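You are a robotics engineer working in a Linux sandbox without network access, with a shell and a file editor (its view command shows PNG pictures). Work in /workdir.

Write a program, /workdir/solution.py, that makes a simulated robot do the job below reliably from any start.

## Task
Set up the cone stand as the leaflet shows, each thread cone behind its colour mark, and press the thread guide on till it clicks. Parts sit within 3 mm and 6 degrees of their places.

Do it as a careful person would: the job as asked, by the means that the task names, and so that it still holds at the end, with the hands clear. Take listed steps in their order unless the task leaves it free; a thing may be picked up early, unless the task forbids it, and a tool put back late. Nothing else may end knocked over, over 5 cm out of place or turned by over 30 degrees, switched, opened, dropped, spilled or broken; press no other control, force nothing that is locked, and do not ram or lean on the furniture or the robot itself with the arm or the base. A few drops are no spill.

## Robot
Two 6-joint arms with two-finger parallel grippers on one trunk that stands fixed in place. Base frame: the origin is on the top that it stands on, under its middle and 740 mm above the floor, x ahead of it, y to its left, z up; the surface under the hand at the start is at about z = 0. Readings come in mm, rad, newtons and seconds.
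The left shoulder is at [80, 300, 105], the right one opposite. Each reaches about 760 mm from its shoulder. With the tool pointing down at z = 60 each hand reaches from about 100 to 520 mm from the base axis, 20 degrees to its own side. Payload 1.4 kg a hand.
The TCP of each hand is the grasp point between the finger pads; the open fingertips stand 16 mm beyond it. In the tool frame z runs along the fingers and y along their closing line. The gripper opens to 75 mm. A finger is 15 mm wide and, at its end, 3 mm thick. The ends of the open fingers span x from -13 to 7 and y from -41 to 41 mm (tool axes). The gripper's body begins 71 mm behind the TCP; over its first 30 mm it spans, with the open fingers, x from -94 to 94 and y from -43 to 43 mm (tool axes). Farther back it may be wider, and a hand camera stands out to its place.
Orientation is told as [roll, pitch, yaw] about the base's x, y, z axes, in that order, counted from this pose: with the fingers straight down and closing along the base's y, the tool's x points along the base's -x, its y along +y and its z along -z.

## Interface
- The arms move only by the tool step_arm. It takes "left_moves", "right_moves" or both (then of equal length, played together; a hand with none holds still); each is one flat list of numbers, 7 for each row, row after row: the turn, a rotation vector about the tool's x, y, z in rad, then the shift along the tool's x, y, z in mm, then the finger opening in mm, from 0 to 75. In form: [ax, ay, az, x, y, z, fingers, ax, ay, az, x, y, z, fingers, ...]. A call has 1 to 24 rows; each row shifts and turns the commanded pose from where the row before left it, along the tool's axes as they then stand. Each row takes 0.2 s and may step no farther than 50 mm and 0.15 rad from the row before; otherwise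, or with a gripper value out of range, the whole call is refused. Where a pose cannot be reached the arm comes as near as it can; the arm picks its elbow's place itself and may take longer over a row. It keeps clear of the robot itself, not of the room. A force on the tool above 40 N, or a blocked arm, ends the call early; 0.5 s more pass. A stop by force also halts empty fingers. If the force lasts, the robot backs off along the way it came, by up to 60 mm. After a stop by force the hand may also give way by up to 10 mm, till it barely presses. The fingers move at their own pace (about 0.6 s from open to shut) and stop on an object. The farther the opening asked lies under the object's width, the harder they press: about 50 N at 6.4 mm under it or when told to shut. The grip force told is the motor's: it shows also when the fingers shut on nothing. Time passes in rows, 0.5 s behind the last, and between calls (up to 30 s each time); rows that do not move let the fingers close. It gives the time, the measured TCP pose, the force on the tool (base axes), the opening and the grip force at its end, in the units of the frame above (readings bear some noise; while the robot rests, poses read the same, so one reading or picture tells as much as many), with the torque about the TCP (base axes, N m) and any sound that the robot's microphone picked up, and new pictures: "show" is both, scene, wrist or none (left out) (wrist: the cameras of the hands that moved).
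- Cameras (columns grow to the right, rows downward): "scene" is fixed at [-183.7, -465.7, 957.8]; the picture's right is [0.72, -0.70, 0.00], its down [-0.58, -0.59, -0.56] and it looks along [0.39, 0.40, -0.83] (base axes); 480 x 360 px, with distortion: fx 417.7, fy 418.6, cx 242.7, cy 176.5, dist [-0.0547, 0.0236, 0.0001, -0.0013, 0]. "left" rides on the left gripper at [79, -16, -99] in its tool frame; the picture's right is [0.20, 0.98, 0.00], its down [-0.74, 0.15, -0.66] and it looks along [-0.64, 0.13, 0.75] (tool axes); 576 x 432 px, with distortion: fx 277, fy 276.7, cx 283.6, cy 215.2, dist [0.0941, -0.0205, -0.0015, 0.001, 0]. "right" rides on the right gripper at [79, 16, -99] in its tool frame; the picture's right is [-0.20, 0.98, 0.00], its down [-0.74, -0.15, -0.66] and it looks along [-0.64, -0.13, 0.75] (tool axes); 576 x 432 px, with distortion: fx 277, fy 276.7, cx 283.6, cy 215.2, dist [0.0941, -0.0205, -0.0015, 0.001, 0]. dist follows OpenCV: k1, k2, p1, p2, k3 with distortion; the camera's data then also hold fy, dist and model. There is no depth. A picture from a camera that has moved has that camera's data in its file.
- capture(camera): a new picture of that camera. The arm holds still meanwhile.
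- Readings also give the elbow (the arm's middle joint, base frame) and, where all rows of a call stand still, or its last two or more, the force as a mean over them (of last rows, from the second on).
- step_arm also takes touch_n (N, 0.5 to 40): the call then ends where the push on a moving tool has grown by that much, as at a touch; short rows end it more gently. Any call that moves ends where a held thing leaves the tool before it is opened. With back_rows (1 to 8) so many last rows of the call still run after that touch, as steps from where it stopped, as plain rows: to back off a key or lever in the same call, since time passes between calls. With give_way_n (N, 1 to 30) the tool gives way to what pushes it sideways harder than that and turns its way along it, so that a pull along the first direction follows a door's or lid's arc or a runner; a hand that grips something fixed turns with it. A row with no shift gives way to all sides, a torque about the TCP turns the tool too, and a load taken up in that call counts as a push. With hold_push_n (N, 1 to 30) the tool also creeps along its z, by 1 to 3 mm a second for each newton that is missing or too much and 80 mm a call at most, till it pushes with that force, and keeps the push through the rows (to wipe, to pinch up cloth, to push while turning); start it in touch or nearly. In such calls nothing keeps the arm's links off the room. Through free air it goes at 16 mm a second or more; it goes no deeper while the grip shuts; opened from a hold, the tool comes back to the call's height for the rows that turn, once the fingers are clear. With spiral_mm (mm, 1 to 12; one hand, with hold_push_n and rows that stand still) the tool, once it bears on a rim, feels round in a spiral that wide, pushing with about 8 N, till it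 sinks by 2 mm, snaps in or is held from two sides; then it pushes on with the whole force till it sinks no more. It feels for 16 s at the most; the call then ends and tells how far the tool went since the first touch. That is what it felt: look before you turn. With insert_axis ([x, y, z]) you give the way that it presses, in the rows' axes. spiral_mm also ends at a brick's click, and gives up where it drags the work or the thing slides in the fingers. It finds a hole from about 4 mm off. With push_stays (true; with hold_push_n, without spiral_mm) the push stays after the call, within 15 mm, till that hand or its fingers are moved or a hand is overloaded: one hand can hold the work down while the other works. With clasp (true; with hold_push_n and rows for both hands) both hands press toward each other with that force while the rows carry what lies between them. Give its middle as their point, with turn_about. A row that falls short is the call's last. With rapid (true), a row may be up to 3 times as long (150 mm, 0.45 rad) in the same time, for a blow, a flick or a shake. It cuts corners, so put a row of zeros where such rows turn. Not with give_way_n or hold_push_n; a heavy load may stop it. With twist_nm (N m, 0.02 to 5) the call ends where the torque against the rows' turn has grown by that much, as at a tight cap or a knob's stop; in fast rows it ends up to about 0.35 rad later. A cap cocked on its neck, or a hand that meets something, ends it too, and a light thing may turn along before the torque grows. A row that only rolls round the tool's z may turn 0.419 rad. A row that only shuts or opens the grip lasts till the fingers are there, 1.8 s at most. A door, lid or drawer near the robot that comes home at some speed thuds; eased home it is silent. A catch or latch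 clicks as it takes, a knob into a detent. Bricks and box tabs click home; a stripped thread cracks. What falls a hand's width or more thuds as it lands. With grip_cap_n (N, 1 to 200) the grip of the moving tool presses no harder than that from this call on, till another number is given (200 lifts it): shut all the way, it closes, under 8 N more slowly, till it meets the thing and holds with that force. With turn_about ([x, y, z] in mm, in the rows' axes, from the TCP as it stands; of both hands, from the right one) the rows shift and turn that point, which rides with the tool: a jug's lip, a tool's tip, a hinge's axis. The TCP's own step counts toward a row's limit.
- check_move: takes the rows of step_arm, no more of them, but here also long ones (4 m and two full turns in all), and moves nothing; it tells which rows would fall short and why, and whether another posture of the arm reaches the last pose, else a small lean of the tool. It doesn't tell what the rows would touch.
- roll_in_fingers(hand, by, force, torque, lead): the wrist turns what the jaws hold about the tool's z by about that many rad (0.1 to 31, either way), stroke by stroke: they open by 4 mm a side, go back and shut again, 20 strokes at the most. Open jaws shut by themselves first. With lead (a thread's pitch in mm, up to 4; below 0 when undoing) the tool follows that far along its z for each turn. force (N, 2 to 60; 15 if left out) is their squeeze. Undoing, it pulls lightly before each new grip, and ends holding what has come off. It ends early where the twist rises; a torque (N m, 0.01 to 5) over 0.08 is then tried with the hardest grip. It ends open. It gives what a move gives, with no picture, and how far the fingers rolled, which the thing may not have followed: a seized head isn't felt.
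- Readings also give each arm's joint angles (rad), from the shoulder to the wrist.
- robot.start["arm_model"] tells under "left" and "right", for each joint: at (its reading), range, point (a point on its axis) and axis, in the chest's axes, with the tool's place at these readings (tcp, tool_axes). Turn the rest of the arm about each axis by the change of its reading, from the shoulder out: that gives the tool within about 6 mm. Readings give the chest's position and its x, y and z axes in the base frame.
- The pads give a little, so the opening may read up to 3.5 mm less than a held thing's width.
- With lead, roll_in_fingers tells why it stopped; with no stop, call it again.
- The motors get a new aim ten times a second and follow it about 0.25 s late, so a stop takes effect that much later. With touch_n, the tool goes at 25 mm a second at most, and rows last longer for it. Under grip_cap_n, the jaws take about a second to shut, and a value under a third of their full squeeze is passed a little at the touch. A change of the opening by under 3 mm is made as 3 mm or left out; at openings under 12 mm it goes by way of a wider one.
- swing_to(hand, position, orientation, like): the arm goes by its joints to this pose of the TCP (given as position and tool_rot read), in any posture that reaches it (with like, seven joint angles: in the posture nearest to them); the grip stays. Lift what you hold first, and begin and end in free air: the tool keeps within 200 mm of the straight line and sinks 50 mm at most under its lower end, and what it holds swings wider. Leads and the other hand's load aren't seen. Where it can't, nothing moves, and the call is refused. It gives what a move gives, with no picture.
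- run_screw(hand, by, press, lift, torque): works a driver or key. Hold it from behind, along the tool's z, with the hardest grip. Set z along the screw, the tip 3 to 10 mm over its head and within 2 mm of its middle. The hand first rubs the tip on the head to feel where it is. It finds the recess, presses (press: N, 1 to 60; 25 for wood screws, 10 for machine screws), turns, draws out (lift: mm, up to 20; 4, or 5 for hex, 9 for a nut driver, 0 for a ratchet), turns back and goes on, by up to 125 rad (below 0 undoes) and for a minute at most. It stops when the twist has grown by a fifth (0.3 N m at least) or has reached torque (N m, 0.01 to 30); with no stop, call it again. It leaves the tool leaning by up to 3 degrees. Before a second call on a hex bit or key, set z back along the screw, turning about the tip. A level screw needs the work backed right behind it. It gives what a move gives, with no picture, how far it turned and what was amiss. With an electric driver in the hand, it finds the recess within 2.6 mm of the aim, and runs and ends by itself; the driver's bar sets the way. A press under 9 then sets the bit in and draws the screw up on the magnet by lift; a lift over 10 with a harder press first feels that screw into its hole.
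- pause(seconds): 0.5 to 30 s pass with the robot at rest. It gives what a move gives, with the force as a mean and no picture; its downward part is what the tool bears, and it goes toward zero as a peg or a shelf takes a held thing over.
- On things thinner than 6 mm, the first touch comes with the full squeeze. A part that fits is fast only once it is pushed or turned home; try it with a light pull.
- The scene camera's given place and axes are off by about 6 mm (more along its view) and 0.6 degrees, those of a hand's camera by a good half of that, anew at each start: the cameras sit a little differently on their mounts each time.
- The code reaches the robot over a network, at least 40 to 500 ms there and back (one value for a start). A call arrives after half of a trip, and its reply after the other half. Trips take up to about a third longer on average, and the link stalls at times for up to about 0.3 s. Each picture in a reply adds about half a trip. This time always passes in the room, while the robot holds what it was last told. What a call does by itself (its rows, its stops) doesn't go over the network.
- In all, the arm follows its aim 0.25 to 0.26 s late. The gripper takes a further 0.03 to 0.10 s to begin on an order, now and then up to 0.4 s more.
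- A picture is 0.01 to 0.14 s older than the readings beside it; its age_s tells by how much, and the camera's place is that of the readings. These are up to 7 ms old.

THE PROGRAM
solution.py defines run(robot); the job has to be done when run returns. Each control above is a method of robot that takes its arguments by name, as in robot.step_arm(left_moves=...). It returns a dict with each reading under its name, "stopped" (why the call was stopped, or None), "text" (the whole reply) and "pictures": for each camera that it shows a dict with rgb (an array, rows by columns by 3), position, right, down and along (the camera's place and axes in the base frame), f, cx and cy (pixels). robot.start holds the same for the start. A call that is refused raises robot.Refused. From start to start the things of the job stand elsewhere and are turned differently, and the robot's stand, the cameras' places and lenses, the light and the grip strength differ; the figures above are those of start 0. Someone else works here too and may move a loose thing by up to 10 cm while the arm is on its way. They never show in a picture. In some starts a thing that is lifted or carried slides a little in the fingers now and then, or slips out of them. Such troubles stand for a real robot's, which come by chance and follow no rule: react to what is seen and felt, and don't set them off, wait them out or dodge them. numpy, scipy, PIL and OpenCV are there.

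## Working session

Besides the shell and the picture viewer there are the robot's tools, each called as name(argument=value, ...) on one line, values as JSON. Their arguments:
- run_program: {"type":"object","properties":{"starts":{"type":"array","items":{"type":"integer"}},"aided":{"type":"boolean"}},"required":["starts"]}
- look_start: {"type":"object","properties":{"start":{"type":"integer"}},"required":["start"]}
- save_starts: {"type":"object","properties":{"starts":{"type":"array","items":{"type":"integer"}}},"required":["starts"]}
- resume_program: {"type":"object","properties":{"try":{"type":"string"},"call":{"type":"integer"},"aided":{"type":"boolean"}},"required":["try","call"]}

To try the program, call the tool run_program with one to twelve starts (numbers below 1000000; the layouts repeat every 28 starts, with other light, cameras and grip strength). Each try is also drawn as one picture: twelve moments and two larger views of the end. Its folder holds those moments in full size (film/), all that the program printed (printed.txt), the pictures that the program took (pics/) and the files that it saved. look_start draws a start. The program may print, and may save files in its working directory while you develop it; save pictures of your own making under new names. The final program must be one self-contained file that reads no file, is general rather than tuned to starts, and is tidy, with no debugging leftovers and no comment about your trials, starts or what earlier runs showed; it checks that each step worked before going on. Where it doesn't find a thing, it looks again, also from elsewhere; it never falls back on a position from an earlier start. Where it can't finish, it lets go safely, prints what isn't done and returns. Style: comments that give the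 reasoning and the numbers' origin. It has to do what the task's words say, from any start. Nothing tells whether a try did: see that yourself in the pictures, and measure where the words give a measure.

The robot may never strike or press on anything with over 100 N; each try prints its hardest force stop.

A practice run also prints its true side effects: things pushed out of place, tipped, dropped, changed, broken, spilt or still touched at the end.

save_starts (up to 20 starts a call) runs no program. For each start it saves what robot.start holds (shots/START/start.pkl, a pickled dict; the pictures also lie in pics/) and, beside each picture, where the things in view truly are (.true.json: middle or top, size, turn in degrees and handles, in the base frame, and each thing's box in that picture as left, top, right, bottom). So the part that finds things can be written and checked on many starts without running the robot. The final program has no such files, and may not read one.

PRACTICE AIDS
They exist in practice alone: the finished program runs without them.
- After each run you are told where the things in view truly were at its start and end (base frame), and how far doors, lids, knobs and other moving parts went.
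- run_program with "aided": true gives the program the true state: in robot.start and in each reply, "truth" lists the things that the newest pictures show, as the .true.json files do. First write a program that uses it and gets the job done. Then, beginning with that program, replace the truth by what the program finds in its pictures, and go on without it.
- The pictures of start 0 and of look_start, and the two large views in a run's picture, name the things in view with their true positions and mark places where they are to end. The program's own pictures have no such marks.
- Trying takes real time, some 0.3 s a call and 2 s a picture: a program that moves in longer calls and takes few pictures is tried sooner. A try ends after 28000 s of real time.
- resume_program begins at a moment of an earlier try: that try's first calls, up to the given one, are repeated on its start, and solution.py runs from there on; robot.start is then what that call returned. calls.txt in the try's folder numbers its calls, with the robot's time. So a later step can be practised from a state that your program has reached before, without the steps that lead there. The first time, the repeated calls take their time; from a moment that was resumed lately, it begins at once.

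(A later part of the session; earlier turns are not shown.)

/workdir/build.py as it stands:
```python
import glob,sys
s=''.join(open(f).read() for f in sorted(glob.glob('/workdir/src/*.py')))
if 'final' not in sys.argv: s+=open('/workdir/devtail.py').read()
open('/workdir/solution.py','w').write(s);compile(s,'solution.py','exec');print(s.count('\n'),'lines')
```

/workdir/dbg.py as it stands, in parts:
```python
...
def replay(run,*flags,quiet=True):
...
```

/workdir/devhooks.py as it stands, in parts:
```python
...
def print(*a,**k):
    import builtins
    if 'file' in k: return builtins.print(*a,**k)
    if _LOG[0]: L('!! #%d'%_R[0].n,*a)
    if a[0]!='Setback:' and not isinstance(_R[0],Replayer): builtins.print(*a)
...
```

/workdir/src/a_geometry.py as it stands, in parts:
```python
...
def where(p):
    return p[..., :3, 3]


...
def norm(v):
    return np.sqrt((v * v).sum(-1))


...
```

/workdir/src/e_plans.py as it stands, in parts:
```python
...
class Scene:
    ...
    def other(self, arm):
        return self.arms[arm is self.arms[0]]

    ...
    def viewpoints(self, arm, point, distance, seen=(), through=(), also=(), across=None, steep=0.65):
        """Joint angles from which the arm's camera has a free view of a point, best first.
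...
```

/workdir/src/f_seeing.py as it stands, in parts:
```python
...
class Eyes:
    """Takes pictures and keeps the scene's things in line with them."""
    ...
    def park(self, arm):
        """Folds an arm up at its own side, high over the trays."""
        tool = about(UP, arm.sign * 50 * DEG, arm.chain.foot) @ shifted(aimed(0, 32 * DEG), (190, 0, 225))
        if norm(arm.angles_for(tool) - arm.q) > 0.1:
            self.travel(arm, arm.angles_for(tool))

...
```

```bash
cd /workdir && cat src/g_job.py; cat devtail.py devhooks.py replay.py dbg.py
```

```text
# ---------------------------------------------------------------- the job

class Seat(namedtuple("Seat", "kind host offset")):
    """Where a kind of part belongs on its host, which is the base or the mast."""

    @property
    def place(self):
        return self.host.place @ self.offset


class Job:
    def __init__(self, robot):
        self.arms = [Arm(robot, side) for side in ("left", "right")]
        self.scene = Scene(self.arms)
        self.eyes = Eyes(robot, self.scene)
        self.colours = None                   # of the marks
        self.part, self.seat = None, None     # what is being worked on
        self.clicked = False
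        for arm in self.arms:
            self.eyes.measure_mount(arm, robot.start["pictures"][arm.side])

    def prepare(self):
        for arm in self.arms:      # straight up from between whatever is near, then back toward the shoulder
            arm.slide(shifted(aimed(yaw_of(arm.tool @ DOWNWARD), 15 * DEG), where(arm.tool) * (1, 1, 0) + 175 * UP))
            arm.slide(arm.drawn_in(arm.q[0], 170), 25)
        views = self.eyes.survey()
        self.colours = self.eyes.read_marks(views)
        self.scene.stand.kind = base(self.colours)
        self.eyes.search([], views[3:])

    def steps(self):
        """The seats of each of the leaflet's steps."""
        stand, on_pad = self.scene.stand, PLATE_TOP + 8
        yield [Seat(PAD, stand, pose((u, 0, PLATE_TOP))) for u in SPINDLES]
        yield [Seat(HOLDER, stand, pose((u, 0, on_pad))) for u in SPINDLES]
        yield [Seat(CONES[colour], stand, pose((u, 0, on_pad))) for colour, u in zip(self.colours, SPINDLES)]
        yield [Seat(MAST, stand, pose(PLATE_TOP * UP))]
        yield [Seat(GUIDE, self.scene.of(MAST)[0], pose((196 - GUIDE.depth) * UP))]

    def open_seats(self):
        """The empty seats of the first step that is not done."""
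        self.scene.update()
        for step in self.steps():
            empty = [seat for seat in step if not any(t.seat is not None and norm(where(t.place) - where(seat.place)) < 30
                                                      for t in self.scene.of(seat.kind))]
            if empty:
                return empty
        return []

    def choose(self):
        """A part and a seat for it, with the first leg of its route.

        Far seats come first, so that no hand has to reach over mounted parts; near parts, for the same reason.
        """
        scene, best = self.scene, None
        pairs = [(thing, seat) for seat in self.open_seats() for thing in scene.of(seat.kind) if thing.seat is None]
        pairs = [pair for pair in pairs if pair[0] not in scene.loose()] or pairs
        if not pairs:
            raise Trouble(f"the {self.open_seats()[0].kind.name} is not to be seen")
        stock = np.mean([where(thing.place) for thing, _ in pairs], 0)
        pairs.sort(key=lambda pair: (-norm(where(pair[1].place) - stock), where(pair[0].place)[0]))
        for thing, seat in pairs:
            leg = scene.route(thing, seat.place)
            if leg and (best is None or leg.cost < best[2].cost):
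                best = thing, seat, leg
            if best and (best[2].last or best[2].cost < 2 * RELAY_COST):
                break
        if not best:
            raise Trouble(f"no way to bring the {pairs[0][0].kind.name} to its place")
        return best

    def advance(self):
        """Picks up a part unless one is held, and brings it to its seat or to a place on the way there."""
        self.part = None
        thing, seat, leg = self.choose()
        self.part, self.seat = thing, seat
        if not leg.arm.load:
            self.scene.setbacks.append(leg.take)      # till it has turned out otherwise
            self.pick(leg.arm, thing, leg.grip, leg.take)
            leg = self.scene.route(thing, seat.place)
            if not leg:
                raise Trouble(f"the {thing.kind.name} sits askew in the hand")
            self.scene.setbacks.pop()
        self.scene.setbacks.append(leg.give)
        if leg.last:
            self.put_on(leg.arm, seat, leg.give)
        else:
            self.set_down(leg.arm, leg.give)
            self.look([leg.arm], thing)
        self.scene.setbacks.pop()

    def go(self, arm, tool):
        self.eyes.park(self.scene.other(arm))
        if not self.eyes.travel(arm, arm.angles_for(tool)):
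            raise Trouble(f"no clear way for the {arm.side} hand")

    def look(self, arms, *things):
        self.eyes.measure([self.eyes.picture(arm) for arm in arms], things)

    def pick(self, arm, thing, grip, tool):
        kind = thing.kind
        arm.fingers(grip.width + kind.play)
        self.go(arm, tool @ pose(-BACK_OFF * UP))
        for _ in range(3):       # seen from here, the part's pose bears the same error as the hand's
            self.look([arm], thing)
            thing.place = kind.nearest(thing.place, tool @ inverse(grip.tool))
            tool = thing.place @ grip.tool
            if norm(where(tool @ pose(-BACK_OFF * UP)) - where(arm.tool)) < 7:
                break
            arm.slide(tool @ pose(-BACK_OFF * UP))
        if arm.approach(tool, tool[:3, 2], 1.5) > 4:
            raise Trouble(f"the fingers met something before the {kind.name}")
        arm.fingers(kind.shut, grip_cap_n=kind.squeeze)
        if not (kind.shut or grip.width) - 6 < arm.width < grip.width + 3:
            raise Trouble(f"the fingers did not shut on the {kind.name}")
        arm.load, arm.grip = thing, Grip(0 * UP, inverse(thing.place) @ arm.tool, 0 * UP, grip.width)
        arm.slide(shifted(arm.tool, LIFT * UP), 5)
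        self.look([arm], thing)

    @staticmethod
    def over(arm, seat, height):
        """The tool pose that holds the arm's load this high over its seat."""
        return seat.kind.nearest(seat.place @ pose(height * UP), arm.tool @ inverse(arm.grip.tool)) @ arm.grip.tool

    def post_watcher(self, arm, seat, seen=()):
        """Brings the other hand's camera to see the seat from the side, out of the carrying hand's way."""
        scene, kind = self.scene, seat.kind
        tip = apply(seat.place, (kind.depth + HOVER / 2) * UP)
        seated = self.over(arm, seat, 0)
        way = arm.angles_for(np.array([self.over(arm, seat, kind.depth / 2), seated, seated @ pose(-BACK_OFF * UP)]))
        swept = [solid for body in arm.bodies(way, loaded=False) for solid in body]
        across = unit((tip - where((scene.other(arm) if seen else arm).camera)) * (1, 1, 0))
        return self.eyes.go_to_see(scene.other(arm), tip, 150, seen=seen, also=swept, across=across, steep=0.45)

    @staticmethod
    def offset(thing, seat):
        """How far a part is above its seat, beside it, and turned from it."""
        step = step_between(seat.place, seat.kind.nearest(thing.place, seat.place))
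        return step[5], norm(step[3:5]), norm(step[:3])

    def enter(self, arm, seat, cameras, thorough):
        """Lines the load up over its seat and lowers it by a part of the way; tells whether it went on."""
        thing, depth = arm.load, seat.kind.depth
        for _ in range(3):
            views = [self.eyes.picture(camera) for camera in cameras]
            self.eyes.measure(views, (seat.host, thing))
            miss = step_between(arm.tool, self.over(arm, seat, depth + HOVER))
            if norm(miss[3:]) < 8 and norm(miss[:3]) < 2.5 * DEG:
                if thorough and len(cameras) > 1 and self.post_watcher(arm, seat, [cameras[1].q]):
                    self.eyes.measure(views + [self.eyes.picture(cameras[1])], (seat.host, thing))
                break
            arm.slide(self.over(arm, seat, depth + HOVER), 4)
        arm.approach(self.over(arm, seat, depth + 4), -UP, 0.6)
        arm.sink((where(arm.tool) - where(self.over(arm, seat, depth - 16)))[2])
        self.look(cameras, seat.host, thing)
        above, beside, turned = self.offset(thing, seat)
        return above < depth - 7 and beside < 4.5 and turned < 10 * DEG

    def put_on(self, arm, seat, tool):
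        scene, thing = self.scene, arm.load
        kind, depth = thing.kind, thing.kind.depth
        self.go(arm, shifted(tool, (depth + HOVER) * UP))
        cameras = [arm, scene.other(arm)] if self.post_watcher(arm, seat) else [arm]
        for attempt in range(3):      # the mast's foot is out of its own hand's sight, so that takes a third view
            if self.enter(arm, seat, cameras, attempt or kind is MAST):
                break
            arm.slide(shifted(arm.tool, (depth + HOVER - self.offset(thing, seat)[0]) * UP), 6)
        else:
            raise Trouble(f"the {kind.name} does not go on")
        arm.sink(self.offset(thing, seat)[0] + 3)
        scene.update()
        if self.offset(thing, seat)[0] > 7:
            raise Trouble(f"the {kind.name} sticks on its way down")
        self.mount(thing, seat)
        self.release(arm)
        if kind is HOLDER:
            seated = self.eyes.fills([self.eyes.picture(arm)], thing)
        else:       # the task's 3 mm and 6 degrees, and 2 mm more for what the pictures may be off by
            self.look(cameras, seat.host, thing)
            seated = np.all(np.abs(self.offset(thing, seat)) < (5, 5, 6 * DEG))
            self.mount(thing, seat)
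        if not seated:
            raise Trouble(f"the {kind.name} does not sit right")

    def mount(self, thing, seat):
        thing.place = seat.kind.nearest(seat.place, thing.place) if seat.kind.round else seat.place
        thing.seat = inverse(self.scene.stand.place) @ thing.place

    def set_down(self, arm, tool):
        self.go(arm, shifted(tool, LIFT * UP))
        if not arm.approach(shifted(tool, 10 * UP), -UP, 3.0):
            arm.sink((where(arm.tool) - where(tool))[2] + 8)
        self.release(arm)

    def release(self, arm):
        self.scene.update()
        opening = arm.grip.width + arm.load.kind.play
        arm.load = None
        arm.fingers(opening)
        arm.slide(arm.tool @ pose(-BACK_OFF * UP), 8)

    def press_guide(self):
        """Held by its rod, the guide would cant under a firm push. So the shut fingers press on the hub itself."""
        self.part, guide = None, self.scene.of(GUIDE)[0]
        top = apply(guide.place, HUB_TOP * UP)
        arm, tool = self.scene.pressing(top) or (None, None)
        if not arm:
            raise Trouble("no hand can press on the thread guide")
        self.scene.setbacks.append(tool)
        self.go(arm, shifted(tool, BACK_OFF * UP))
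        self.look([arm], guide)
        arm.fingers(0)
        tool = shifted(tool, apply(guide.place, HUB_TOP * UP) - top)
        arm.approach(shifted(tool, 4 * UP), -UP)
        arm.heard = ""
        arm.sink(16, 7)
        arm.press(lambda: "snap" in arm.heard or "click" in arm.heard)
        self.clicked = "snap" in arm.heard or "click" in arm.heard
        arm.slide(shifted(arm.tool, BACK_OFF * UP))
        arm.fingers(40)
        if not self.clicked:
            raise Trouble("the thread guide did not click")

    def get_clear(self, arm):
        """Takes a hand out of whatever it was in the middle of. It keeps a part that it still holds."""
        scene, thing = self.scene, arm.load
        arm.fingers(arm.opening)
        scene.update()
        above, beside, _ = self.offset(thing, self.seat) if thing else (0, 0, 0)
        if thing and arm.holding:
            rise = thing.kind.depth + HOVER - above if beside < 25 else LIFT + 10 - np.vstack(thing.solids())[:, 2].min()
            if rise > 5:
                arm.slide(shifted(arm.tool, rise * UP), 6)
            return
        if thing and beside < 8 and above < thing.kind.depth + 2 * HOVER:      # it may have dropped into place
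            self.mount(thing, self.seat)
        elif thing:
            scene.things.remove(thing)
        arm.load, obstacles = None, scene.obstacles(arm)
        if arm.opening < WIDE_OPEN and (thing or arm.holding):
            arm.fingers(max(arm.width, arm.grip.width if thing else 0) + 12)
        if obstacles.gap(arm.bodies(arm.q[None]))[0] < 15 or thing:
            ways = [between(arm.tool, shifted(arm.tool, BACK_OFF * way), 4) for way in (-arm.tool[:3, 2], UP)]
            ways = [way for way in ways if np.isfinite(arm.strain(way[-1], 0))]
            if ways:
                arm.slide(max(ways, key=lambda way: obstacles.gap(arm.bodies(arm.angles_for(way))).sum())[-1], 8)

    def put_aside(self, arm):
        leg = self.scene.route(arm.load)
        if not leg:
            raise Trouble(f"no room to put the {arm.load.kind.name} down")
        self.set_down(arm, leg.give)

    def regain(self):
        """After a setback: frees the hands, and finds out where everything is now."""
        scene, part = self.scene, self.part
        for arm in self.arms:
            self.get_clear(arm)
        for arm in self.arms:
            if arm.load:
                try:
                    self.look([arm], arm.load)
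                except Trouble:       # it has turned in the fingers
                    self.put_aside(arm)
        spots = [where(scene.stand.place)] + [where(t.place) * (1, 1, 0) for t in [part] if t and not any(a.load for a in self.arms)]
        self.eyes.search(spots, doubted=[part])
        for seat in self.open_seats():
            for thing in scene.of(seat.kind):
                if thing.seat is None and thing in scene.loose() and np.all(np.abs(self.offset(thing, seat)) < (7, 7, 10 * DEG)):
                    self.mount(thing, seat)

    def work(self):
        """Goes on with the job from wherever it stands."""
        if self.colours is None:
            self.prepare()
        else:
            self.regain()
        while self.open_seats():
            self.advance()
        if not self.clicked:
            self.press_guide()

    def leave(self):
        """Puts down what is held and takes the hands away."""
        for arm in self.arms:
            self.get_clear(arm)
            if arm.load:
                self.put_aside(arm)
        for arm in self.arms:
            self.eyes.park(arm)
            arm.fingers(WIDE_OPEN)

    def report(self):
        if self.colours is None:
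            return "Not done: nothing is set up, as the stand and its parts were not found."
        if self.open_seats():
            names = ", ".join(seat.kind.name for seat in self.open_seats())
            return f"Not done: still to go on are {names}, and the parts of any later steps."
        return "Done." if self.clicked else "Not done: the thread guide is on the mast, but it has not clicked."


def run(robot):
    job = Job(robot)
    for task, tries in ((job.work, 20), (job.leave, 3)):
        for _ in range(tries):
            try:
                task()
                break
            except (Trouble, robot.Refused) as trouble:
                print("Setback:", trouble)
    print(job.report())

# ======== development harness (never part of the final file)
import pickle as _pk, time as _tm, os as _os, json as _js, traceback as _tb
np.set_printoptions(suppress=True,precision=1,linewidth=250)
_LOG=[None]
def L(*a):
    print(*a,file=_LOG[0],flush=True)
class Recorder:
    def __init__(s,robot,n=0):
        s.r=robot;s.start=robot.start;s.Refused=robot.Refused;s.n=n;s.f=open('calls.pkl','wb');s.truth={};s.keep(None,{},robot.start)
    def keep(s,m,k,r):
        d=dict(r);d['pictures']={c:{a:b for a,b in p.items() if a!='rgb'} for c,p in (r.get('pictures') or {}).items()}
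        _pk.dump((s.n,m,k,d),s.f);s.f.flush()
    def __getattr__(s,m):
        def call(**k):
            r=getattr(s.r,m)(**k);s.n+=1;s.keep(m,k,r);_note(s.n,m,k,r);return r
        return call
class Replayer:
    class Refused(Exception): pass
    def __init__(s,run):
        s.run=run;s.calls=[];f=open(run+'/calls.pkl','rb')
        try:
            while 1: s.calls.append(_pk.load(f))
        except EOFError: pass
        import glob as _g
        fs=sorted(_g.glob(run+'/pics/*.png'),key=lambda f:int(f.split('/')[-1].split('_')[0]));s.file={}
        for c in ('scene','left','right'):
            for n,f in zip([n for n,m,k,d in s.calls if c in d['pictures']],[f for f in fs if f.endswith(c+'.png')]): s.file[n,c]=f
        s.i=0;s.n=s.calls[0][0];s.start=s.load(0)
    def load(s,i):
        n,m,k,d=s.calls[i]
        for c,p in d['pictures'].items(): p['rgb']=cv2.imread(s.file[n,c])[...,::-1].copy()
        return d
    def __getattr__(s,m):
        def call(**k):
            s.i+=1
            if s.i>=len(s.calls) or s.calls[s.i][1]!=m or set(k)!=set(s.calls[s.i][2]) or k.get('camera')!=s.calls[s.i][2].get('camera'): raise SystemExit('replay diverges at %d'%s.i)
            s.n=s.calls[s.i][0];r=s.load(s.i);_note(s.n,m,k,r);return r
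        return call
_R=[None];_TRUTH=[]
def _note(n,m,k,r):
    _TRUTH[:]=r.get('truth') or _TRUTH
    if m=='capture': return
    h='left' if 'left_moves' in k or k.get('hand')=='left' else 'right'
    o={a:b for a,b in k.items() if 'moves' not in a};rows=np.reshape(k.get(h+'_moves',[0]*7),(-1,7))
    extra=[l for l in r['text'].split('\n') if any(w in l.lower() for w in('sound','click','thud','short','slid','heard'))]
    if _CFG.get('calls') or (r['stopped'] and 'as was asked' not in r['stopped'] and 'grip_cap_n' not in o) or extra: L('  #%d %s %dr'%(n,h[0],len(rows)),np.round(r[h+'_position'],1),'F',r[h+'_force'],'w',r[h+'_opening'],r[h+'_gripper_force'],o or '',(r['stopped'] or '')[:110],*[e[:200] for e in extra])
_CFG={}
def overlay(views,things,others,name):
    ims=[]
    for v in views[:3]:
        im=cv2.resize((255*(v.rgb/255)**.8*(.7+.3*v.free[...,None])).astype(np.uint8),None,fx=2,fy=2,interpolation=cv2.INTER_CUBIC)
        ts=things if v is views[0] else _fit([v],[Thing(t.kind,t.place,VIEW_DOUBT) for t in things],others,(4,2))
        for t in ts:
            e=Edges(v,t.kind.outlines,t.place,t.kind.screens(v,t.place,[(o.kind,o.place) for o in [*ts,*others] if o is not t]));off,seen=e.measure(2)
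            for p,ok in zip(e.pixels,seen&(abs(off)<.9)): cv2.circle(im,tuple(np.round(((p+.5)*2-.5)*8).astype(int)),11,(0,255,0) if ok else (255,0,0),-1,cv2.LINE_AA,3)
        ims.append(im[::-1,::-1])
    cv2.imwrite(name,np.hstack(ims)[...,::-1],[cv2.IMWRITE_JPEG_QUALITY,88])
def brief(t): return '%s %s y%.1f l%.1f s%.2f n%d'%(t.kind.name,where(t.place).round(1),yaw_of(t.place)/DEG,lean_of(t.place)/DEG,t.support,t.count)
_fit=fit;_FITS=[]
def fit(views,things,others=(),*a,**k):
    out=_fit(views,things,others,*a,**k)
    for t in out: t.made=(views,out,[Thing(o.kind,o.place) for o in others])
    if _CFG.get('fits'): L('     fit@%d v%d'%(_R[0].n,len(views)),' | '.join(brief(t) for t in out))
    return out
def show(t,tag=''):
    if _CFG.get('draw') and hasattr(t,'made'):
        _os.makedirs(_CFG.get('dir','ov'),exist_ok=True);overlay(*t.made,'%s/%03d_%s%s.jpg'%(_CFG.get('dir','ov'),_R[0].n,t.kind.name.replace(' ','_'),tag))
def after(cls,name,f):
    g=getattr(cls,name)
    def h(*a,**k):
        t=_tm.process_time();r=g(*a,**k);f(r,_tm.process_time()-t,*a,**k);return r
    setattr(cls,name,h)
exec(open('/workdir/devhooks.py').read())
_run=run
def run(robot):
    _CFG.update(_js.load(open('/workdir/devcfg.json')));_LOG[0]=open('dev.log','w')
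    _js.dump(_CFG,open('cfg.json','w'));_R[0]=Recorder(robot,_CFG.get('resume',[0,0])[1]);t=_tm.time()
    try: devrun(_R[0])
    except Exception: L(_tb.format_exc());print(_tb.format_exc()[-100:])
    L('real %.0f s cpu %.0f s calls %d'%(_tm.time()-t,_tm.process_time(),_R[0].n))
def zoom(views,t,others=(),size=300,refit=True):
    ims=[]
    for v in views:
        th=_fit([v],[Thing(t.kind,t.place,VIEW_DOUBT)],others,(4,2,2))[0] if refit and v is not views[0] else t
        c=v.pixels(v.local(apply(th.place,np.vstack(t.kind.cores))));m=(c.min(0)+c.max(0))/2;k=size/(np.ptp(c,axis=0).max()*1.35)
        M=np.array([[-k,0,size/2+k*m[0]],[0,-k,size/2+k*m[1]]]);im=cv2.warpAffine((255*(v.rgb/255)**.6*(.7+.3*v.free[...,None])).astype(np.uint8),M,(size,size),flags=cv2.INTER_CUBIC)
        e=Edges(v,t.kind.outlines,th.place,t.kind.screens(v,th.place,[(o.kind,o.place) for o in others if o is not t]));off,seen=e.measure(2)
        for p,ok in zip(e.pixels@M[:,:2].T+M[:,2],seen&(abs(off)<.9)): cv2.circle(im,tuple(np.round(p*8).astype(int)),12,(0,255,0) if ok else (255,0,0),-1,cv2.LINE_AA,3)
        ims.append(im[...,::-1])
    return ims
def _cal(r,t,self,view,landmark,seen):
    if _CFG.get('cal') or self.cuts: L('cal #%d %s'%(_R[0].n,view.arm.side[0]),brief(seen),'-> cost %.0f'%self.cost,self.cuts or '',where(landmark.place).round(1),'%.1fs'%t)
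    self.n=getattr(self,'n',0)+1;_CFG['calinfo']='%d sightings cost %.0f'%(self.n,self.cost)
after(Calibration,'add',_cal)
after(Eyes,'sight',lambda r,t,self,view,kind,*a:None if r or kind.round else L('no sight #%d'%_R[0].n,kind.name,'%.1fs'%t))
after(Scene,'way',lambda r,t,self,arm,goal:L('  way',arm.side,'none' if r is None else len(r),'%.1fs'%t) if r is None or t>4 else None)
after(Eyes,'survey',lambda r,t,self:L('survey #%d'%_R[0].n,_CFG['calinfo'],'mounts',*['%.2f'%a.mount_support for a in self.scene.arms],*[a.errors[:6]/DEG for a in self.scene.arms]))
def _stock(r,t,self,views,*a):
    L('stock #%d %d views %.0fs missing'%(_R[0].n,len(views),t),[k.name for k in r])
    L('   ','; '.join('%s %s l%.0f'%(t.kind.name.replace('thread ','').replace('cone h','h').replace('felt ',''),apply(t.place,t.kind.middle).round().astype(int),lean_of(t.place)/DEG)+(' s%.2f'%t.support if t.support else '') for t in self.scene.things if t.seat is None))
after(Eyes,'take_stock',_stock)
after(Eyes,'confirm',lambda r,t,self,views,thing:None if r else L('  GONE',thing.kind.name,where(thing.place).round(),brief(_LAST[0][1][0])))
_measure=Eyes.measure;_LAST=[None]
def measure(self,views,things,*a,**k):
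    self.scene.update();before=[t.place for t in things];tag=''
    try: return _measure(self,views,things,*a,**k)
    except Trouble: tag=' FAIL';raise
    finally:
        vs,out,others=_LAST[0]
        L('  see #%d v%d'%(_R[0].n,len(views)),' | '.join('%s d%s %.1fdeg s%.2f n%d'%(t.kind.name.split()[-1],(where(t.place)-where(b)).round(1),norm(step_between(b,t.place)[:3])/DEG,t.support,t.count) for t,b in zip(out,before)),
          'rel %s %s'%((lambda d:(where(d).round(1),(d[:2,2]/DEG).round(1)))(inverse(out[0].place)@out[1].place)) if len(out)==2 else 'at %s'%where(out[0].place).round(1),tag)
        if _CFG.get('draw'): show(out[-1])
Eyes.measure=measure
_fit2=fit
def fit(views,things,others=(),*a,**k):
    out=_fit2(views,things,others,*a,**k);_LAST[0]=out[0].made;return out
def _tilt(tool): return np.degrees(np.arccos(-tool[2,2]))
after(Job,'choose',lambda r,t,self:L('== #%d %.0fs'%(_R[0].n,max(a.reply['clock'] for a in self.arms)),r[0].kind.name,where(r[0].place).round(),'->',where(r[1].offset),r[2].arm.side,'cost %.1f'%r[2].cost,'tilt %.0f'%_tilt(r[2].take),'' if r[2].last else 'RELAY %s'%where(r[2].give).round(),'%.1fs'%t))
after(Arm,'approach',lambda r,t,self,goal,*a:L('  appr #%d short %.1f'%(_R[0].n,r),'miss',(where(self.tool)-where(goal)).round(1),(step_between(goal,self.tool)[:3]/DEG).round(1),'F',self.reply[self.side+'_force']))
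after(Arm,'sink',lambda r,t,self,depth,*a,**k:L('  sink #%d %.1f of %.1f'%(_R[0].n,r,depth),'F',self.reply[self.side+'_force']))
after(Arm,'fingers',lambda r,t,self,o,**k:L('  grip #%d'%_R[0].n,self.width,self.reply[self.side+'_gripper_force']) if k else None)
after(Job,'post_watcher',lambda r,t,self,*a:L('  watcher',r,'%.1fs'%t))
after(Job,'enter',lambda r,t,self,*a:None if r else L('  NOT ENTERED'))
after(Eyes,'fills',lambda r,t,self,views,thing:None if r else L('  NOT FILLED',thing.kind.name))
after(Arm,'press',lambda r,t,self,*a:L('  press #%d'%_R[0].n,self.heard))
def print(*a,**k):
    import builtins
    if 'file' in k: return builtins.print(*a,**k)
    if _LOG[0]: L('!! #%d'%_R[0].n,*a)
    if a[0]!='Setback:' and not isinstance(_R[0],Replayer): builtins.print(*a)
def _kinds(job): return {k.name:k for k in [PAD,HOLDER,MAST,GUIDE,TRAY,CONE_TRAY,REST,LEAFLET,*CONES.values(),base(job.colours)]}
def snapshot(job):
    sc=job.scene
    d=dict(start={k:v for k,v in _CFG['start'].items() if k!='pictures'},colours=job.colours,walls=sc.walls,setbacks=sc.setbacks,floor=sc.floor,things=[(t.kind.name,t.place,t.seat) for t in sc.things],
      arms=[dict({k:getattr(a,k) for k in('errors','mount','given_mount','mount_support','opening','reading','width','reply')},load=sc.things.index(a.load) if a.load else None,grip=a.grip and a.grip.__dict__) for a in job.arms])
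    for a in d['arms']: a['reply']={k:v for k,v in a['reply'].items() if k!='pictures'}
    _os.makedirs('snap',exist_ok=True);_pk.dump(d,open('snap/%d.pkl'%_R[0].n,'wb'))
def restore(robot,path):
    d=_pk.load(open(path,'rb'));_CFG['start']=d['start'];real=robot.start;mm=Eyes.measure_mount;Eyes.measure_mount=lambda *a:None
    robot.start=dict(d['start'],pictures={s:dict(position=(0,0,0),right=X,down=Y,along=UP) for s in('left','right')});job=Job(robot);robot.start=real;Eyes.measure_mount=mm
    sc=job.scene;job.colours=d['colours'];sc.walls=d['walls'];sc.floor=d['floor'];sc.setbacks=d.get('setbacks',[]);K=_kinds(job)
    for n,p,s in d['things']: t=Thing(K[n],p);t.seat=s;sc.things.append(t)
    sc.stand=[t for t in sc.things if t.kind.name=='base'][0]
    for a,x in zip(job.arms,d['arms']):
        a.__dict__.update(x);a.load=None if x['load'] is None else sc.things[x['load']]
        if x['grip']: a.grip=Grip.__new__(Grip);a.grip.__dict__.update(x['grip'])
    return job
_advance=Job.advance
class Enough(BaseException): pass
def advance(self):
    if not isinstance(_R[0],Replayer): snapshot(self)
    _CFG['count']=_CFG.get('count',0)+1
    if _CFG['count']>_CFG.get('limit',999): raise Enough
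    _advance(self)
Job.advance=advance
_regain=Job.regain
def regain(self):
    if _CFG.pop('fresh',0): return
    _CFG['troubles']=_CFG.get('troubles',0)+1
    if _CFG['troubles']>_CFG.get('most',6): raise Enough
    _regain(self)
Job.regain=regain
_press=Job.press_guide
def press_guide(self):
    if not isinstance(_R[0],Replayer): snapshot(self)
    _press(self)
Job.press_guide=press_guide
def devrun(robot):
    global Job
    _CFG['start']=robot.start;J=Job
    try:
        if _CFG.get('resume'):
            import glob as _g
            run_,n=_CFG['resume'];job=restore(robot,_g.glob('/workdir/runs/%s*/snap/%d.pkl'%(run_,n))[0]);robot.n=n
            exec(_CFG.get('code',''),dict(globals(),job=job));Job=lambda r:job;_CFG['fresh']=1
        _run(robot)
    except Enough: L('limit reached')
    finally: Job=J
exec(open("/workdir/lib.py").read())
exec(open('/workdir/devtail.py').read())
_LOG[0]=sys.stdout;_CFG.update(dir='/workdir/v/ov');_CFG.update({a:1 for a in sys.argv[2:]})
_R[0]=Replayer(glob.glob('/workdir/runs/'+sys.argv[1]+'*')[0])
if _os.path.exists(_R[0].run+'/cfg.json'): _CFG.update({k:v for k,v in _js.load(open(_R[0].run+'/cfg.json')).items() if k in('resume','code','limit','most')})
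if __name__=='__main__': devrun(_R[0])
# usage: exec(open('dbg.py').read()); job=replay('017')
import sys
def replay(run,*flags,quiet=True):
    sys.argv=['x',run,*flags]
    exec(open('/workdir/replay.py').read().replace("__name__=='__main__'","0"),globals())
    J=[];init=Job.__init__
    def i2(self,r): init(self,r);J.append(self)
    Job.__init__=i2
    if quiet: _LOG[0]=open('/dev/null','w')
    if 'hook' in globals(): hook()
    try: devrun(_R[0])
    except (Exception,SystemExit) as e: print('ended:',repr(e))
    _LOG[0]=sys.stdout
    return J[0]
```

```bash
cd /workdir && cat > t.py <<'E'
exec(open('dbg.py').read())
def hook():
    def lr(self,arm,point,count):
        import builtins
        sc=self.scene
        near = [t for t in self.scene.things if norm((where(t.place) - point)[:2]) < 100]
        builtins.print(arm.side,point.round(),len(list(self.scene.viewpoints(arm,point,260,through=near))))
        if arm.side=='left' and point[1]<0:
            self.park(sc.other(arm))
            n=lambda:len(list(self.scene.viewpoints(arm,point,260,through=near)))
            builtins.print('parked',n())
            w=sc.walls;sc.walls=w[:1];builtins.print('no leaflet',n());sc.walls=w
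            f=sc.floor;sc.floor=50;builtins.print('floor 50',n());sc.floor=f
            o=sc.other(arm);r=o.reading;builtins.print(o.q,where(o.tool))
        return g(self,arm,point,count)
    g=Eyes.look_round;Eyes.look_round=lr
job=replay('012_start0')
E
python3 t.py; cat lib.py | head -30
```

```text
right [182. -76.   7.] 51
right [ 253. -409.   60.] 83
right [203. 271.  19.] 44
left [178. -74.   7.] 0
parked 73
no leaflet 73
floor 50 267
[-0.8 -2.1  1.6 -0.1  0.   0. ] [ 183.4 -442.8  226.1]
import glob,pickle,json,sys,time
for _f in sorted(glob.glob('/workdir/src/*.py')): exec(compile(open(_f).read(),_f,'exec'))
np.set_printoptions(suppress=True,precision=2,linewidth=180)
```

```bash
cd /workdir && echo '{"draw":1}' > devcfg.json && python3 build.py && nproc && free -g | head -2 && df -h /workdir | tail -1
```

```text
1929 lines
2
               total        used        free      shared  buff/cache   available
Mem:               3           0           3           0           0           3
/dev/vda        252G  2.1G   80G   3% /
```

run_program(starts=[0,1,2,5,6,9])

```text
start 0: the program ran to its end; ended at 2625 s after 952 calls; force stops 0; side effects: cone guide is still touched; picture: runs/023_start0/film.png
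truly, at the start (base frame, mm): cone stand base middle [183.0, -70.0, 42.0], turned -91.0 degrees; flat mast middle [319.0, 193.0, 106.0], turned -91.0 degrees; felt pad middle [168.0, 347.0, 19.0], turned -91.0 degrees; cone holder middle [243.0, 270.0, 29.0], turned -91.0 degrees; yellow thread cone middle [282.0, -340.0, 61.0], turned -70.0 degrees; felt pad middle [167.0, 271.0, 19.0], turned -91.0 degrees; cone holder middle [273.0, 202.0, 29.0], turned -118.0 degrees; green thread cone middle [225.0, -463.0, 61.0], turned -70.0 degrees; felt pad middle [167.0, 195.0, 19.0], turned -91.0 degrees; cone holder middle [369.0, 348.0, 26.0], turned -47.0 degrees; red thread cone middle [315.0, -430.0, 61.0], turned -70.0 degrees; felt pad middle [244.0, 346.0, 19.0], turned -91.0 degrees; cone holder middle [367.0, 283.0, 26.0], turned -97.0 degrees; blue thread cone middle [192.0, -373.0, 61.0], turned -70.0 degrees; thread guide middle [285.0, -15.0, 22.0], turned 83.0 degrees; pad and holder board middle [243.0, 270.0, 17.0], turned -91.0 degrees
truly, at the end (base frame, mm): cone stand base middle [183.0, -70.0, 42.0], turned -91.0 degrees; flat mast middle [184.0, -51.0, 110.0], turned -91.0 degrees; felt pad middle [184.0, -16.0, 16.0], turned 123.0 degrees; yellow thread cone middle [185.0, 60.0, 73.0], turned 12.0 degrees; felt pad middle [182.0, -124.0, 16.0], turned -166.0 degrees; green thread cone middle [183.0, -17.0, 73.0], turned 16.0 degrees; red thread cone middle [183.0, -124.0, 73.0], turned 22.0 degrees; felt pad middle [185.0, 62.0, 16.0], turned 179.0 degrees; blue thread cone middle [181.0, -204.0, 73.0], turned 23.0 degrees; thread guide middle [90.0, -174.0, 53.0], turned 49.0 degrees; guide rest middle [314.0, 4.0, 14.0], turned -109.0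 degrees; pad and holder board middle [243.0, 270.0, 17.0], turned -91.0 degrees; cone stand leaflet middle [496.0, 9.0, 133.0], turned -96.0 degrees; folded teal t-shirt middle [206.0, 726.0, 30.0], turned -89.0 degrees; thread cone board middle [254.0, -402.0, 12.0], turned -70.0 degrees; folded teal t-shirt middle [212.0, 731.0, 10.0], turned -91.0 degrees

start 1: the program ran to its end; ended at 1425 s after 585 calls; force stops 0; side effects: none; picture: runs/023_start1/film.png
truly, at the start (base frame, mm): cone stand base middle [305.0, -163.0, 42.0], turned -89.0 degrees; flat mast middle [394.0, 79.0, 106.0], turned -97.0 degrees; felt pad middle [261.0, 248.0, 19.0], turned -97.0 degrees; cone holder middle [327.0, 164.0, 29.0], turned -97.0 degrees; yellow thread cone middle [402.0, -430.0, 61.0], turned -94.0 degrees; felt pad middle [252.0, 173.0, 19.0], turned -97.0 degrees; cone holder middle [337.0, 103.0, 29.0], turned 144.0 degrees; green thread cone middle [299.0, -518.0, 61.0], turned -94.0 degrees; felt pad middle [243.0, 97.0, 19.0], turned -97.0 degrees; cone holder middle [459.0, 207.0, 26.0], turned 95.0 degrees; red thread cone middle [395.0, -525.0, 61.0], turned -94.0 degrees; felt pad middle [336.0, 239.0, 19.0], turned -97.0 degrees; cone holder middle [403.0, 155.0, 29.0], turned -97.0 degrees; blue thread cone middle [313.0, -422.0, 61.0], turned -127.0 degrees; thread guide middle [435.0, -150.0, 22.0], turned -99.0 degrees; thread cone board middle [350.0, -474.0, 12.0], turned -94.0 degrees
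truly, at the end (base frame, mm): cone stand base middle [305.0, -163.0, 42.0], turned -90.0 degrees; flat mast middle [304.0, -163.0, 110.0], turned -90.0 degrees; yellow thread cone middle [303.0, -30.0, 73.0], turned -22.0 degrees; felt pad middle [305.0, -217.0, 16.0], turned -122.0 degrees; green thread cone middle [304.0, -108.0, 73.0], turned -22.0 degrees; felt pad middle [306.0, -295.0, 16.0], turned -149.0 degrees; red thread cone middle [306.0, -218.0, 73.0], turned -50.0 degrees; felt pad middle [303.0, -31.0, 16.0], turned -147.0 degrees; blue thread cone middle [306.0, -294.0, 73.0], turned -95.0 degrees; thread guide middle [304.0, -163.0, 204.0], turned -89.0 degrees; thread cone board middle [350.0, -474.0, 12.0], turned -94.0 degrees; folded teal t-shirt middle [306.0, 626.0, 30.0], turned -89.0 degrees; folded teal t-shirt middle [312.0, 631.0, 10.0], turned -91.0 degrees; pad and holder board middle [326.0, 165.0, 17.0], turned -97.0 degrees; guide rest middle [432.0, -152.0, 14.0], turned -98.0 degrees
Done.

start 2: the program ran to its end; ended at 1196 s after 512 calls; force stops 0; side effects: none; picture: runs/023_start2/film.png
truly, at the start (base frame, mm): cone stand base middle [295.0, -176.0, 42.0], turned -87.0 degrees; flat mast middle [421.0, 87.0, 106.0], turned -93.0 degrees; felt pad middle [277.0, 246.0, 19.0], turned -93.0 degrees; cone holder middle [349.0, 166.0, 29.0], turned -93.0 degrees; yellow thread cone middle [392.0, -438.0, 61.0], turned -98.0 degrees; felt pad middle [273.0, 170.0, 19.0], turned -93.0 degrees; cone holder middle [381.0, 109.0, 29.0], turned -66.0 degrees; green thread cone middle [284.0, -520.0, 61.0], turned -98.0 degrees; felt pad middle [269.0, 94.0, 19.0], turned -93.0 degrees; cone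 holder middle [476.0, 282.0, 26.0], turned 105.0 degrees; red thread cone middle [379.0, -533.0, 61.0], turned -98.0 degrees; felt pad middle [353.0, 242.0, 19.0], turned -93.0 degrees; cone holder middle [452.0, 154.0, 29.0], turned 147.0 degrees; blue thread cone middle [297.0, -425.0, 61.0], turned -98.0 degrees; thread guide middle [429.0, -129.0, 22.0], turned -88.0 degrees; pad and holder board middle [349.0, 166.0, 17.0], turned -93.0 degrees
truly, at the end (base frame, mm): cone stand base middle [295.0, -176.0, 42.0], turned -87.0 degrees; flat mast middle [295.0, -176.0, 110.0], turned -87.0 degrees; felt pad middle [293.0, -122.0, 16.0], turned -147.0 degrees; yellow thread cone middle [290.0, -43.0, 73.0], turned -20.0 degrees; felt pad middle [297.0, -230.0, 16.0], turned -103.0 degrees; green thread cone middle [293.0, -121.0, 73.0], turned -22.0 degrees; felt pad middle [301.0, -307.0, 16.0], turned -165.0 degrees; red thread cone middle [299.0, -230.0, 73.0], turned -45.0 degrees; felt pad middle [289.0, -44.0, 16.0], turned -146.0 degrees; blue thread cone middle [302.0, -307.0, 73.0], turned -68.0 degrees; thread guide middle [295.0, -176.0, 204.0], turned -87.0 degrees; thread cone board middle [338.0, -479.0, 12.0], turned -98.0 degrees; folded teal t-shirt middle [306.0, 626.0, 30.0], turned -89.0 degrees; folded teal t-shirt middle [312.0, 631.0, 10.0], turned -91.0 degrees; pad and holder board middle [349.0, 167.0, 17.0], turned -93.0 degrees; guide rest middle [427.0, -131.0, 14.0], turned -88.0 degrees
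Done.

start 5: the program ran to its end; ended at 1512 s after 562 calls; force stops 0; side effects: none; picture: runs/023_start5/film.png
truly, at the start (base frame, mm): cone stand base middle [287.0, -84.0, 42.0], turned -94.0 degrees; flat mast middle [425.0, 149.0, 106.0], turned -90.0 degrees; felt pad middle [273.0, 301.0, 19.0], turned -90.0 degrees; cone holder middle [349.0, 225.0, 29.0], turned -90.0 degrees; yellow thread cone middle [409.0, -386.0, 61.0], turned -114.0 degrees; felt pad middle [273.0, 225.0, 19.0], turned -90.0 degrees; cone holder middle [349.0, 149.0, 29.0], turned -90.0 degrees; green thread cone middle [283.0, -435.0, 61.0], turned -114.0 degrees; cone holder middle [458.0, 352.0, 25.0], turned -96.0 degrees; red thread cone middle [370.0, -474.0, 61.0], turned -114.0 degrees; felt pad middle [349.0, 301.0, 19.0], turned -90.0 degrees; cone holder middle [403.0, 195.0, 29.0], turned 87.0 degrees; blue thread cone middle [321.0, -347.0, 61.0], turned -114.0 degrees; thread guide middle [403.0, -81.0, 22.0], turned -82.0 degrees; pad and holder board middle [349.0, 225.0, 17.0], turned -90.0 degrees; thread cone board middle [346.0, -411.0, 12.0], turned -114.0 degrees
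truly, at the end (base frame, mm): cone stand base middle [287.0, -84.0, 42.0], turned -94.0 degrees; flat mast middle [120.0, 79.0, 4.0], turned 44.0 degrees; felt pad middle [291.0, -30.0, 16.0], turned -150.0 degrees; yellow thread cone middle [298.0, 48.0, 73.0], turned 117.0 degrees; green thread cone middle [291.0, -30.0, 73.0], turned -23.0 degrees; red thread cone middle [285.0, -137.0, 73.0], turned -29.0 degrees; felt pad middle [296.0, 48.0, 16.0], turned -124.0 degrees; blue thread cone middle [280.0, -216.0, 73.0], turned -87.0 degrees; thread guide middle [403.0, -81.0, 22.0], turned -82.0 degrees; thread cone board middle [346.0, -411.0, 12.0], turned -114.0 degrees; guide rest middle [421.0, -75.0, 14.0], turned -90.0 degrees; pad and holder board middle [349.0, 226.0, 17.0], turned -90.0 degrees

start 6: the program ran to its end; ended at 1596 s after 647 calls; force stops 0; side effects: cone mast is still touched; picture: runs/023_start6/film.png
truly, at the start (base frame, mm): cone stand base middle [242.0, -161.0, 42.0], turned -90.0 degrees; flat mast middle [368.0, 139.0, 106.0], turned -81.0 degrees; felt pad middle [193.0, 263.0, 19.0], turned -81.0 degrees; cone holder middle [280.0, 201.0, 29.0], turned -81.0 degrees; yellow thread cone middle [371.0, -481.0, 61.0], turned 173.0 degrees; felt pad middle [205.0, 188.0, 19.0], turned -81.0 degrees; cone holder middle [293.0, 126.0, 29.0], turned -81.0 degrees; green thread cone middle [236.0, -528.0, 61.0], turned -100.0 degrees; felt pad middle [218.0, 114.0, 19.0], turned -81.0 degrees; cone holder middle [421.0, 294.0, 21.0], turned -101.0 degrees; red thread cone middle [330.0, -545.0, 61.0], turned -100.0 degrees; felt pad middle [268.0, 276.0, 19.0], turned -81.0 degrees; cone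 holder middle [355.0, 214.0, 29.0], turned -81.0 degrees; blue thread cone middle [253.0, -433.0, 61.0], turned -100.0 degrees; thread guide middle [339.0, -189.0, 10.0], turned 92.0 degrees; guide rest middle [388.0, -191.0, 14.0], turned -97.0 degrees
truly, at the end (base frame, mm): cone stand base middle [242.0, -161.0, 42.0], turned -90.0 degrees; flat mast middle [366.0, 139.0, 141.0], turned -80.0 degrees; felt pad middle [242.0, -107.0, 16.0], turned 122.0 degrees; yellow thread cone middle [242.0, -28.0, 73.0], turned -115.0 degrees; felt pad middle [242.0, -293.0, 16.0], turned -149.0 degrees; green thread cone middle [244.0, -107.0, 73.0], turned 1.0 degrees; felt pad middle [242.0, -29.0, 16.0], turned -53.0 degrees; red thread cone middle [244.0, -214.0, 73.0], turned -28.0 degrees; felt pad middle [242.0, -215.0, 16.0], turned -180.0 degrees; blue thread cone middle [242.0, -292.0, 73.0], turned -82.0 degrees; thread guide middle [339.0, -189.0, 10.0], turned 92.0 degrees; pad and holder board middle [279.0, 201.0, 17.0], turned -80.0 degrees; thread cone board middle [291.0, -489.0, 12.0], turned -100.0 degrees; cone stand leaflet middle [535.0, -131.0, 133.0], turned -90.0 degrees; guide rest middle [388.0, -191.0, 14.0], turned -97.0 degrees

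start 9: the program ran to its end; ended at 1605 s after 657 calls; force stops 0; side effects: cone guide is still touched; picture: runs/023_start9/film.png
truly, at the start (base frame, mm): cone stand base middle [286.0, -127.0, 42.0], turned -91.0 degrees; flat mast middle [425.0, 99.0, 106.0], turned -90.0 degrees; felt pad middle [273.0, 251.0, 19.0], turned -90.0 degrees; cone holder middle [349.0, 175.0, 29.0], turned -90.0 degrees; yellow thread cone middle [413.0, -418.0, 61.0], turned -109.0 degrees; felt pad middle [273.0, 175.0, 19.0], turned -90.0 degrees; cone holder middle [375.0, 70.0, 29.0], turned -77.0 degrees; green thread cone middle [291.0, -476.0, 61.0], turned -109.0 degrees; felt pad middle [273.0, 99.0, 19.0], turned -90.0 degrees; cone holder middle [438.0, 316.0, 16.0], turned -175.0 degrees; red thread cone middle [381.0, -508.0, 61.0], turned -109.0 degrees; felt pad middle [349.0, 251.0, 19.0], turned -90.0 degrees; cone holder middle [425.0, 175.0, 29.0], turned -90.0 degrees; blue thread cone middle [323.0, -386.0, 61.0], turned -109.0 degrees; thread guide middle [434.0, -110.0, 22.0], turned -93.0 degrees; thread cone board middle [352.0, -447.0, 12.0], turned -109.0 degrees
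truly, at the end (base frame, mm): cone stand base middle [286.0, -127.0, 42.0], turned -91.0 degrees; flat mast middle [286.0, -127.0, 110.0], turned -91.0 degrees; yellow thread cone middle [289.0, 6.0, 73.0], turned -24.0 degrees; felt pad middle [286.0, -181.0, 16.0], turned -150.0 degrees; green thread cone middle [287.0, -73.0, 73.0], turned -27.0 degrees; felt pad middle [285.0, -259.0, 16.0], turned -166.0 degrees; red thread cone middle [287.0, -181.0, 73.0], turned -52.0 degrees; blue thread cone middle [286.0, -259.0, 73.0], turned -72.0 degrees; thread guide middle [278.0, -113.0, 252.0], turned -92.0 degrees; thread cone board middle [352.0, -447.0, 12.0], turned -109.0 degrees; guide rest middle [432.0, -112.0, 14.0], turned -93.0 degrees; cone stand leaflet middle [616.0, -103.0, 133.0], turned -95.0 degrees; pad and holder board middle [350.0, 175.0, 17.0], turned -90.0 degrees
```

```bash
cd /workdir; for s in 0 1 2 5 6 9; do echo "--- $s"; grep '^!!\|^survey\|^stock\|^real\|^cal\|limit\|GONE\|NOT\|Error' runs/023_start$s/dev.log | cut -c1-170; done
```

```text
--- 0
survey #46 27 sightings cost 52 mounts 0.99 0.97 [0.8 0.8 0.5 1.1 0.2 3.6] [ 0.7  0.3  1.   0.2  2.  -1.3]
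stock #46 12 views 21s missing ['cone holder']
stock #52 14 views 3s missing []
!! #100 Setback: the left arm stopped in row 2 (left hand): the held thing left the tool; the commanded pose is now the measured one
stock #115 3 views 1s missing []
  NOT ENTERED
!! #521 Setback: the mast is not where it was
stock #535 3 views 0s missing []
!! #568 Setback: the mast is not where it was
!! #582 Setback: the right arm stopped in row 21 (right hand): the held thing left the tool; the commanded pose is now the measured one
stock #597 3 views 17s missing ['thread guide']
stock #619 9 views 28s missing ['thread guide']
stock #660 24 views 32s missing ['thread guide']
stock #703 39 views 25s missing ['thread guide']
!! #703 Setback: the thread guide is not to be seen
stock #721 3 views 8s missing ['thread guide']
stock #744 10 views 15s missing ['thread guide']
stock #787 25 views 17s missing ['thread guide']
stock #829 40 views 31s missing ['thread guide']
!! #829 Setback: the thread guide is not to be seen
stock #844 3 views 14s missing ['thread guide']
stock #868 10 views 16s missing ['thread guide']
stock #910 25 views 21s missing ['thread guide']
stock #952 40 views 20s missing ['thread guide']
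!! #952 Setback: the thread guide is not to be seen
limit reached
real 5927 s cpu 387 s calls 952
--- 1
survey #66 37 sightings cost 68 mounts 0.98 1.00 [ 0.6  0.1 -0.6  0.2 -0.2  0.6] [ 0.3 -1.   0.6 -1.7 -0.3  1.8]
stock #66 21 views 9s missing []
!! #182 Setback: the left arm stopped in row 2 (left hand): the held thing left the tool; the commanded pose is now the measured one
stock #197 3 views 1s missing []
!! #482 Setback: the mast is not where it was
stock #500 3 views 0s missing []
!! #585 Done.
real 1670 s cpu 116 s calls 585
--- 2
survey #57 31 sightings cost 53 mounts 1.00 0.99 [ 0.1  0.1 -0.7  1.8  1.   1.8] [-0.9 -0.4  1.1  1.5 -1.3 -0.9]
stock #57 16 views 12s missing []
!! #512 Done.
real 1455 s cpu 109 s calls 512
--- 5
survey #64 38 sightings cost 55 mounts 0.97 1.00 [-0.9 -0.3 -1.1  0.3  1.2  0.4] [-2.1 -0.7  0.9  2.7 -2.2 -1.1]
stock #64 19 views 10s missing []
!! #270 Setback: the cone holder is not where it was
stock #286 3 views 1s missing []
!! #345 Setback: the yellow thread cone is not where it was
!! #351 Setback: the right arm stopped in row 5 (right hand): the held thing left the tool; the commanded pose is now the measured one
stock #380 7 views 1s missing []
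!! #519 Setback: the base is not where it was
stock #532 3 views 1s missing []
!! #538 Setback: the base is not where it was
stock #552 3 views 0s missing []
!! #558 Setback: the base is not where it was
!! #562 Setback: the left arm stopped in row 12 (left hand): the held thing left the tool; the commanded pose is now the measured one
limit reached
real 1677 s cpu 133 s calls 562
--- 6
survey #57 31 sightings cost 64 mounts 1.00 0.96 [ 0.4  1.  -1.   0.7  0.8 -0.8] [ 0.4 -0.2  0.6 -0.7  1.3  1.4]
stock #57 16 views 11s missing []
!! #71 Setback: the right arm stopped in row 1 (right hand): the held thing left the tool; the commanded pose is now the measured one
stock #89 3 views 1s missing []
  NOT ENTERED
!! #111 Setback: the felt pad is not where it was
stock #127 3 views 1s missing []
  NOT ENTERED
!! #146 Setback: the felt pad is not where it was
  GONE felt pad [241. -30. 100.] felt pad [239.1 -27.1 101.7] y60.3 l2.6 s0.11 n15
stock #182 7 views 1s missing []
!! #218 Setback: the right arm stopped in row 1 (right hand): the held thing left the tool; the commanded pose is now the measured one
stock #238 3 views 1s missing []
!! #255 Setback: the felt pad is not where it was
stock #280 7 views 1s missing []
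!! #322 Setback: the felt pad is not where it was
  GONE cone tray [ 291. -491.   -0.] cone tray [ 290.6 -492.4   -0.4] y79.3 l0.1 s0.50 n16
stock #356 6 views 2s missing []
!! #647 Setback: the mast is not where it was
limit reached
real 1778 s cpu 125 s calls 647
--- 9
survey #61 36 sightings cost 115 mounts 0.99 0.91 [-1.   0.3 -0.5  1.6 -0.7  1.2] [-1.8 -1.   1.8  3.4 -2.5  0.9]
stock #61 19 views 18s missing []
!! #313 Setback: the cone holder sticks on its way down
stock #330 3 views 0s missing []
  NOT ENTERED
!! #539 Setback: the mast is not where it was
stock #555 3 views 0s missing []
!! #558 Setback: the mast is not where it was
stock #576 3 views 0s missing []
!! #578 Setback: the mast is not where it was
stock #595 3 views 0s missing []
!! #597 Setback: the mast is not where it was
stock #612 3 views 0s missing []
!! #615 Setback: the mast is not where it was
  GONE pad tray [329. 165.  -0.] pad tray [328.9 168.3  -0.5] y-92.3 l0.1 s0.40 n21
stock #630 3 views 2s missing []
!! #657 Setback: the mast is not where it was
limit reached
real 1934 s cpu 162 s calls 657
```

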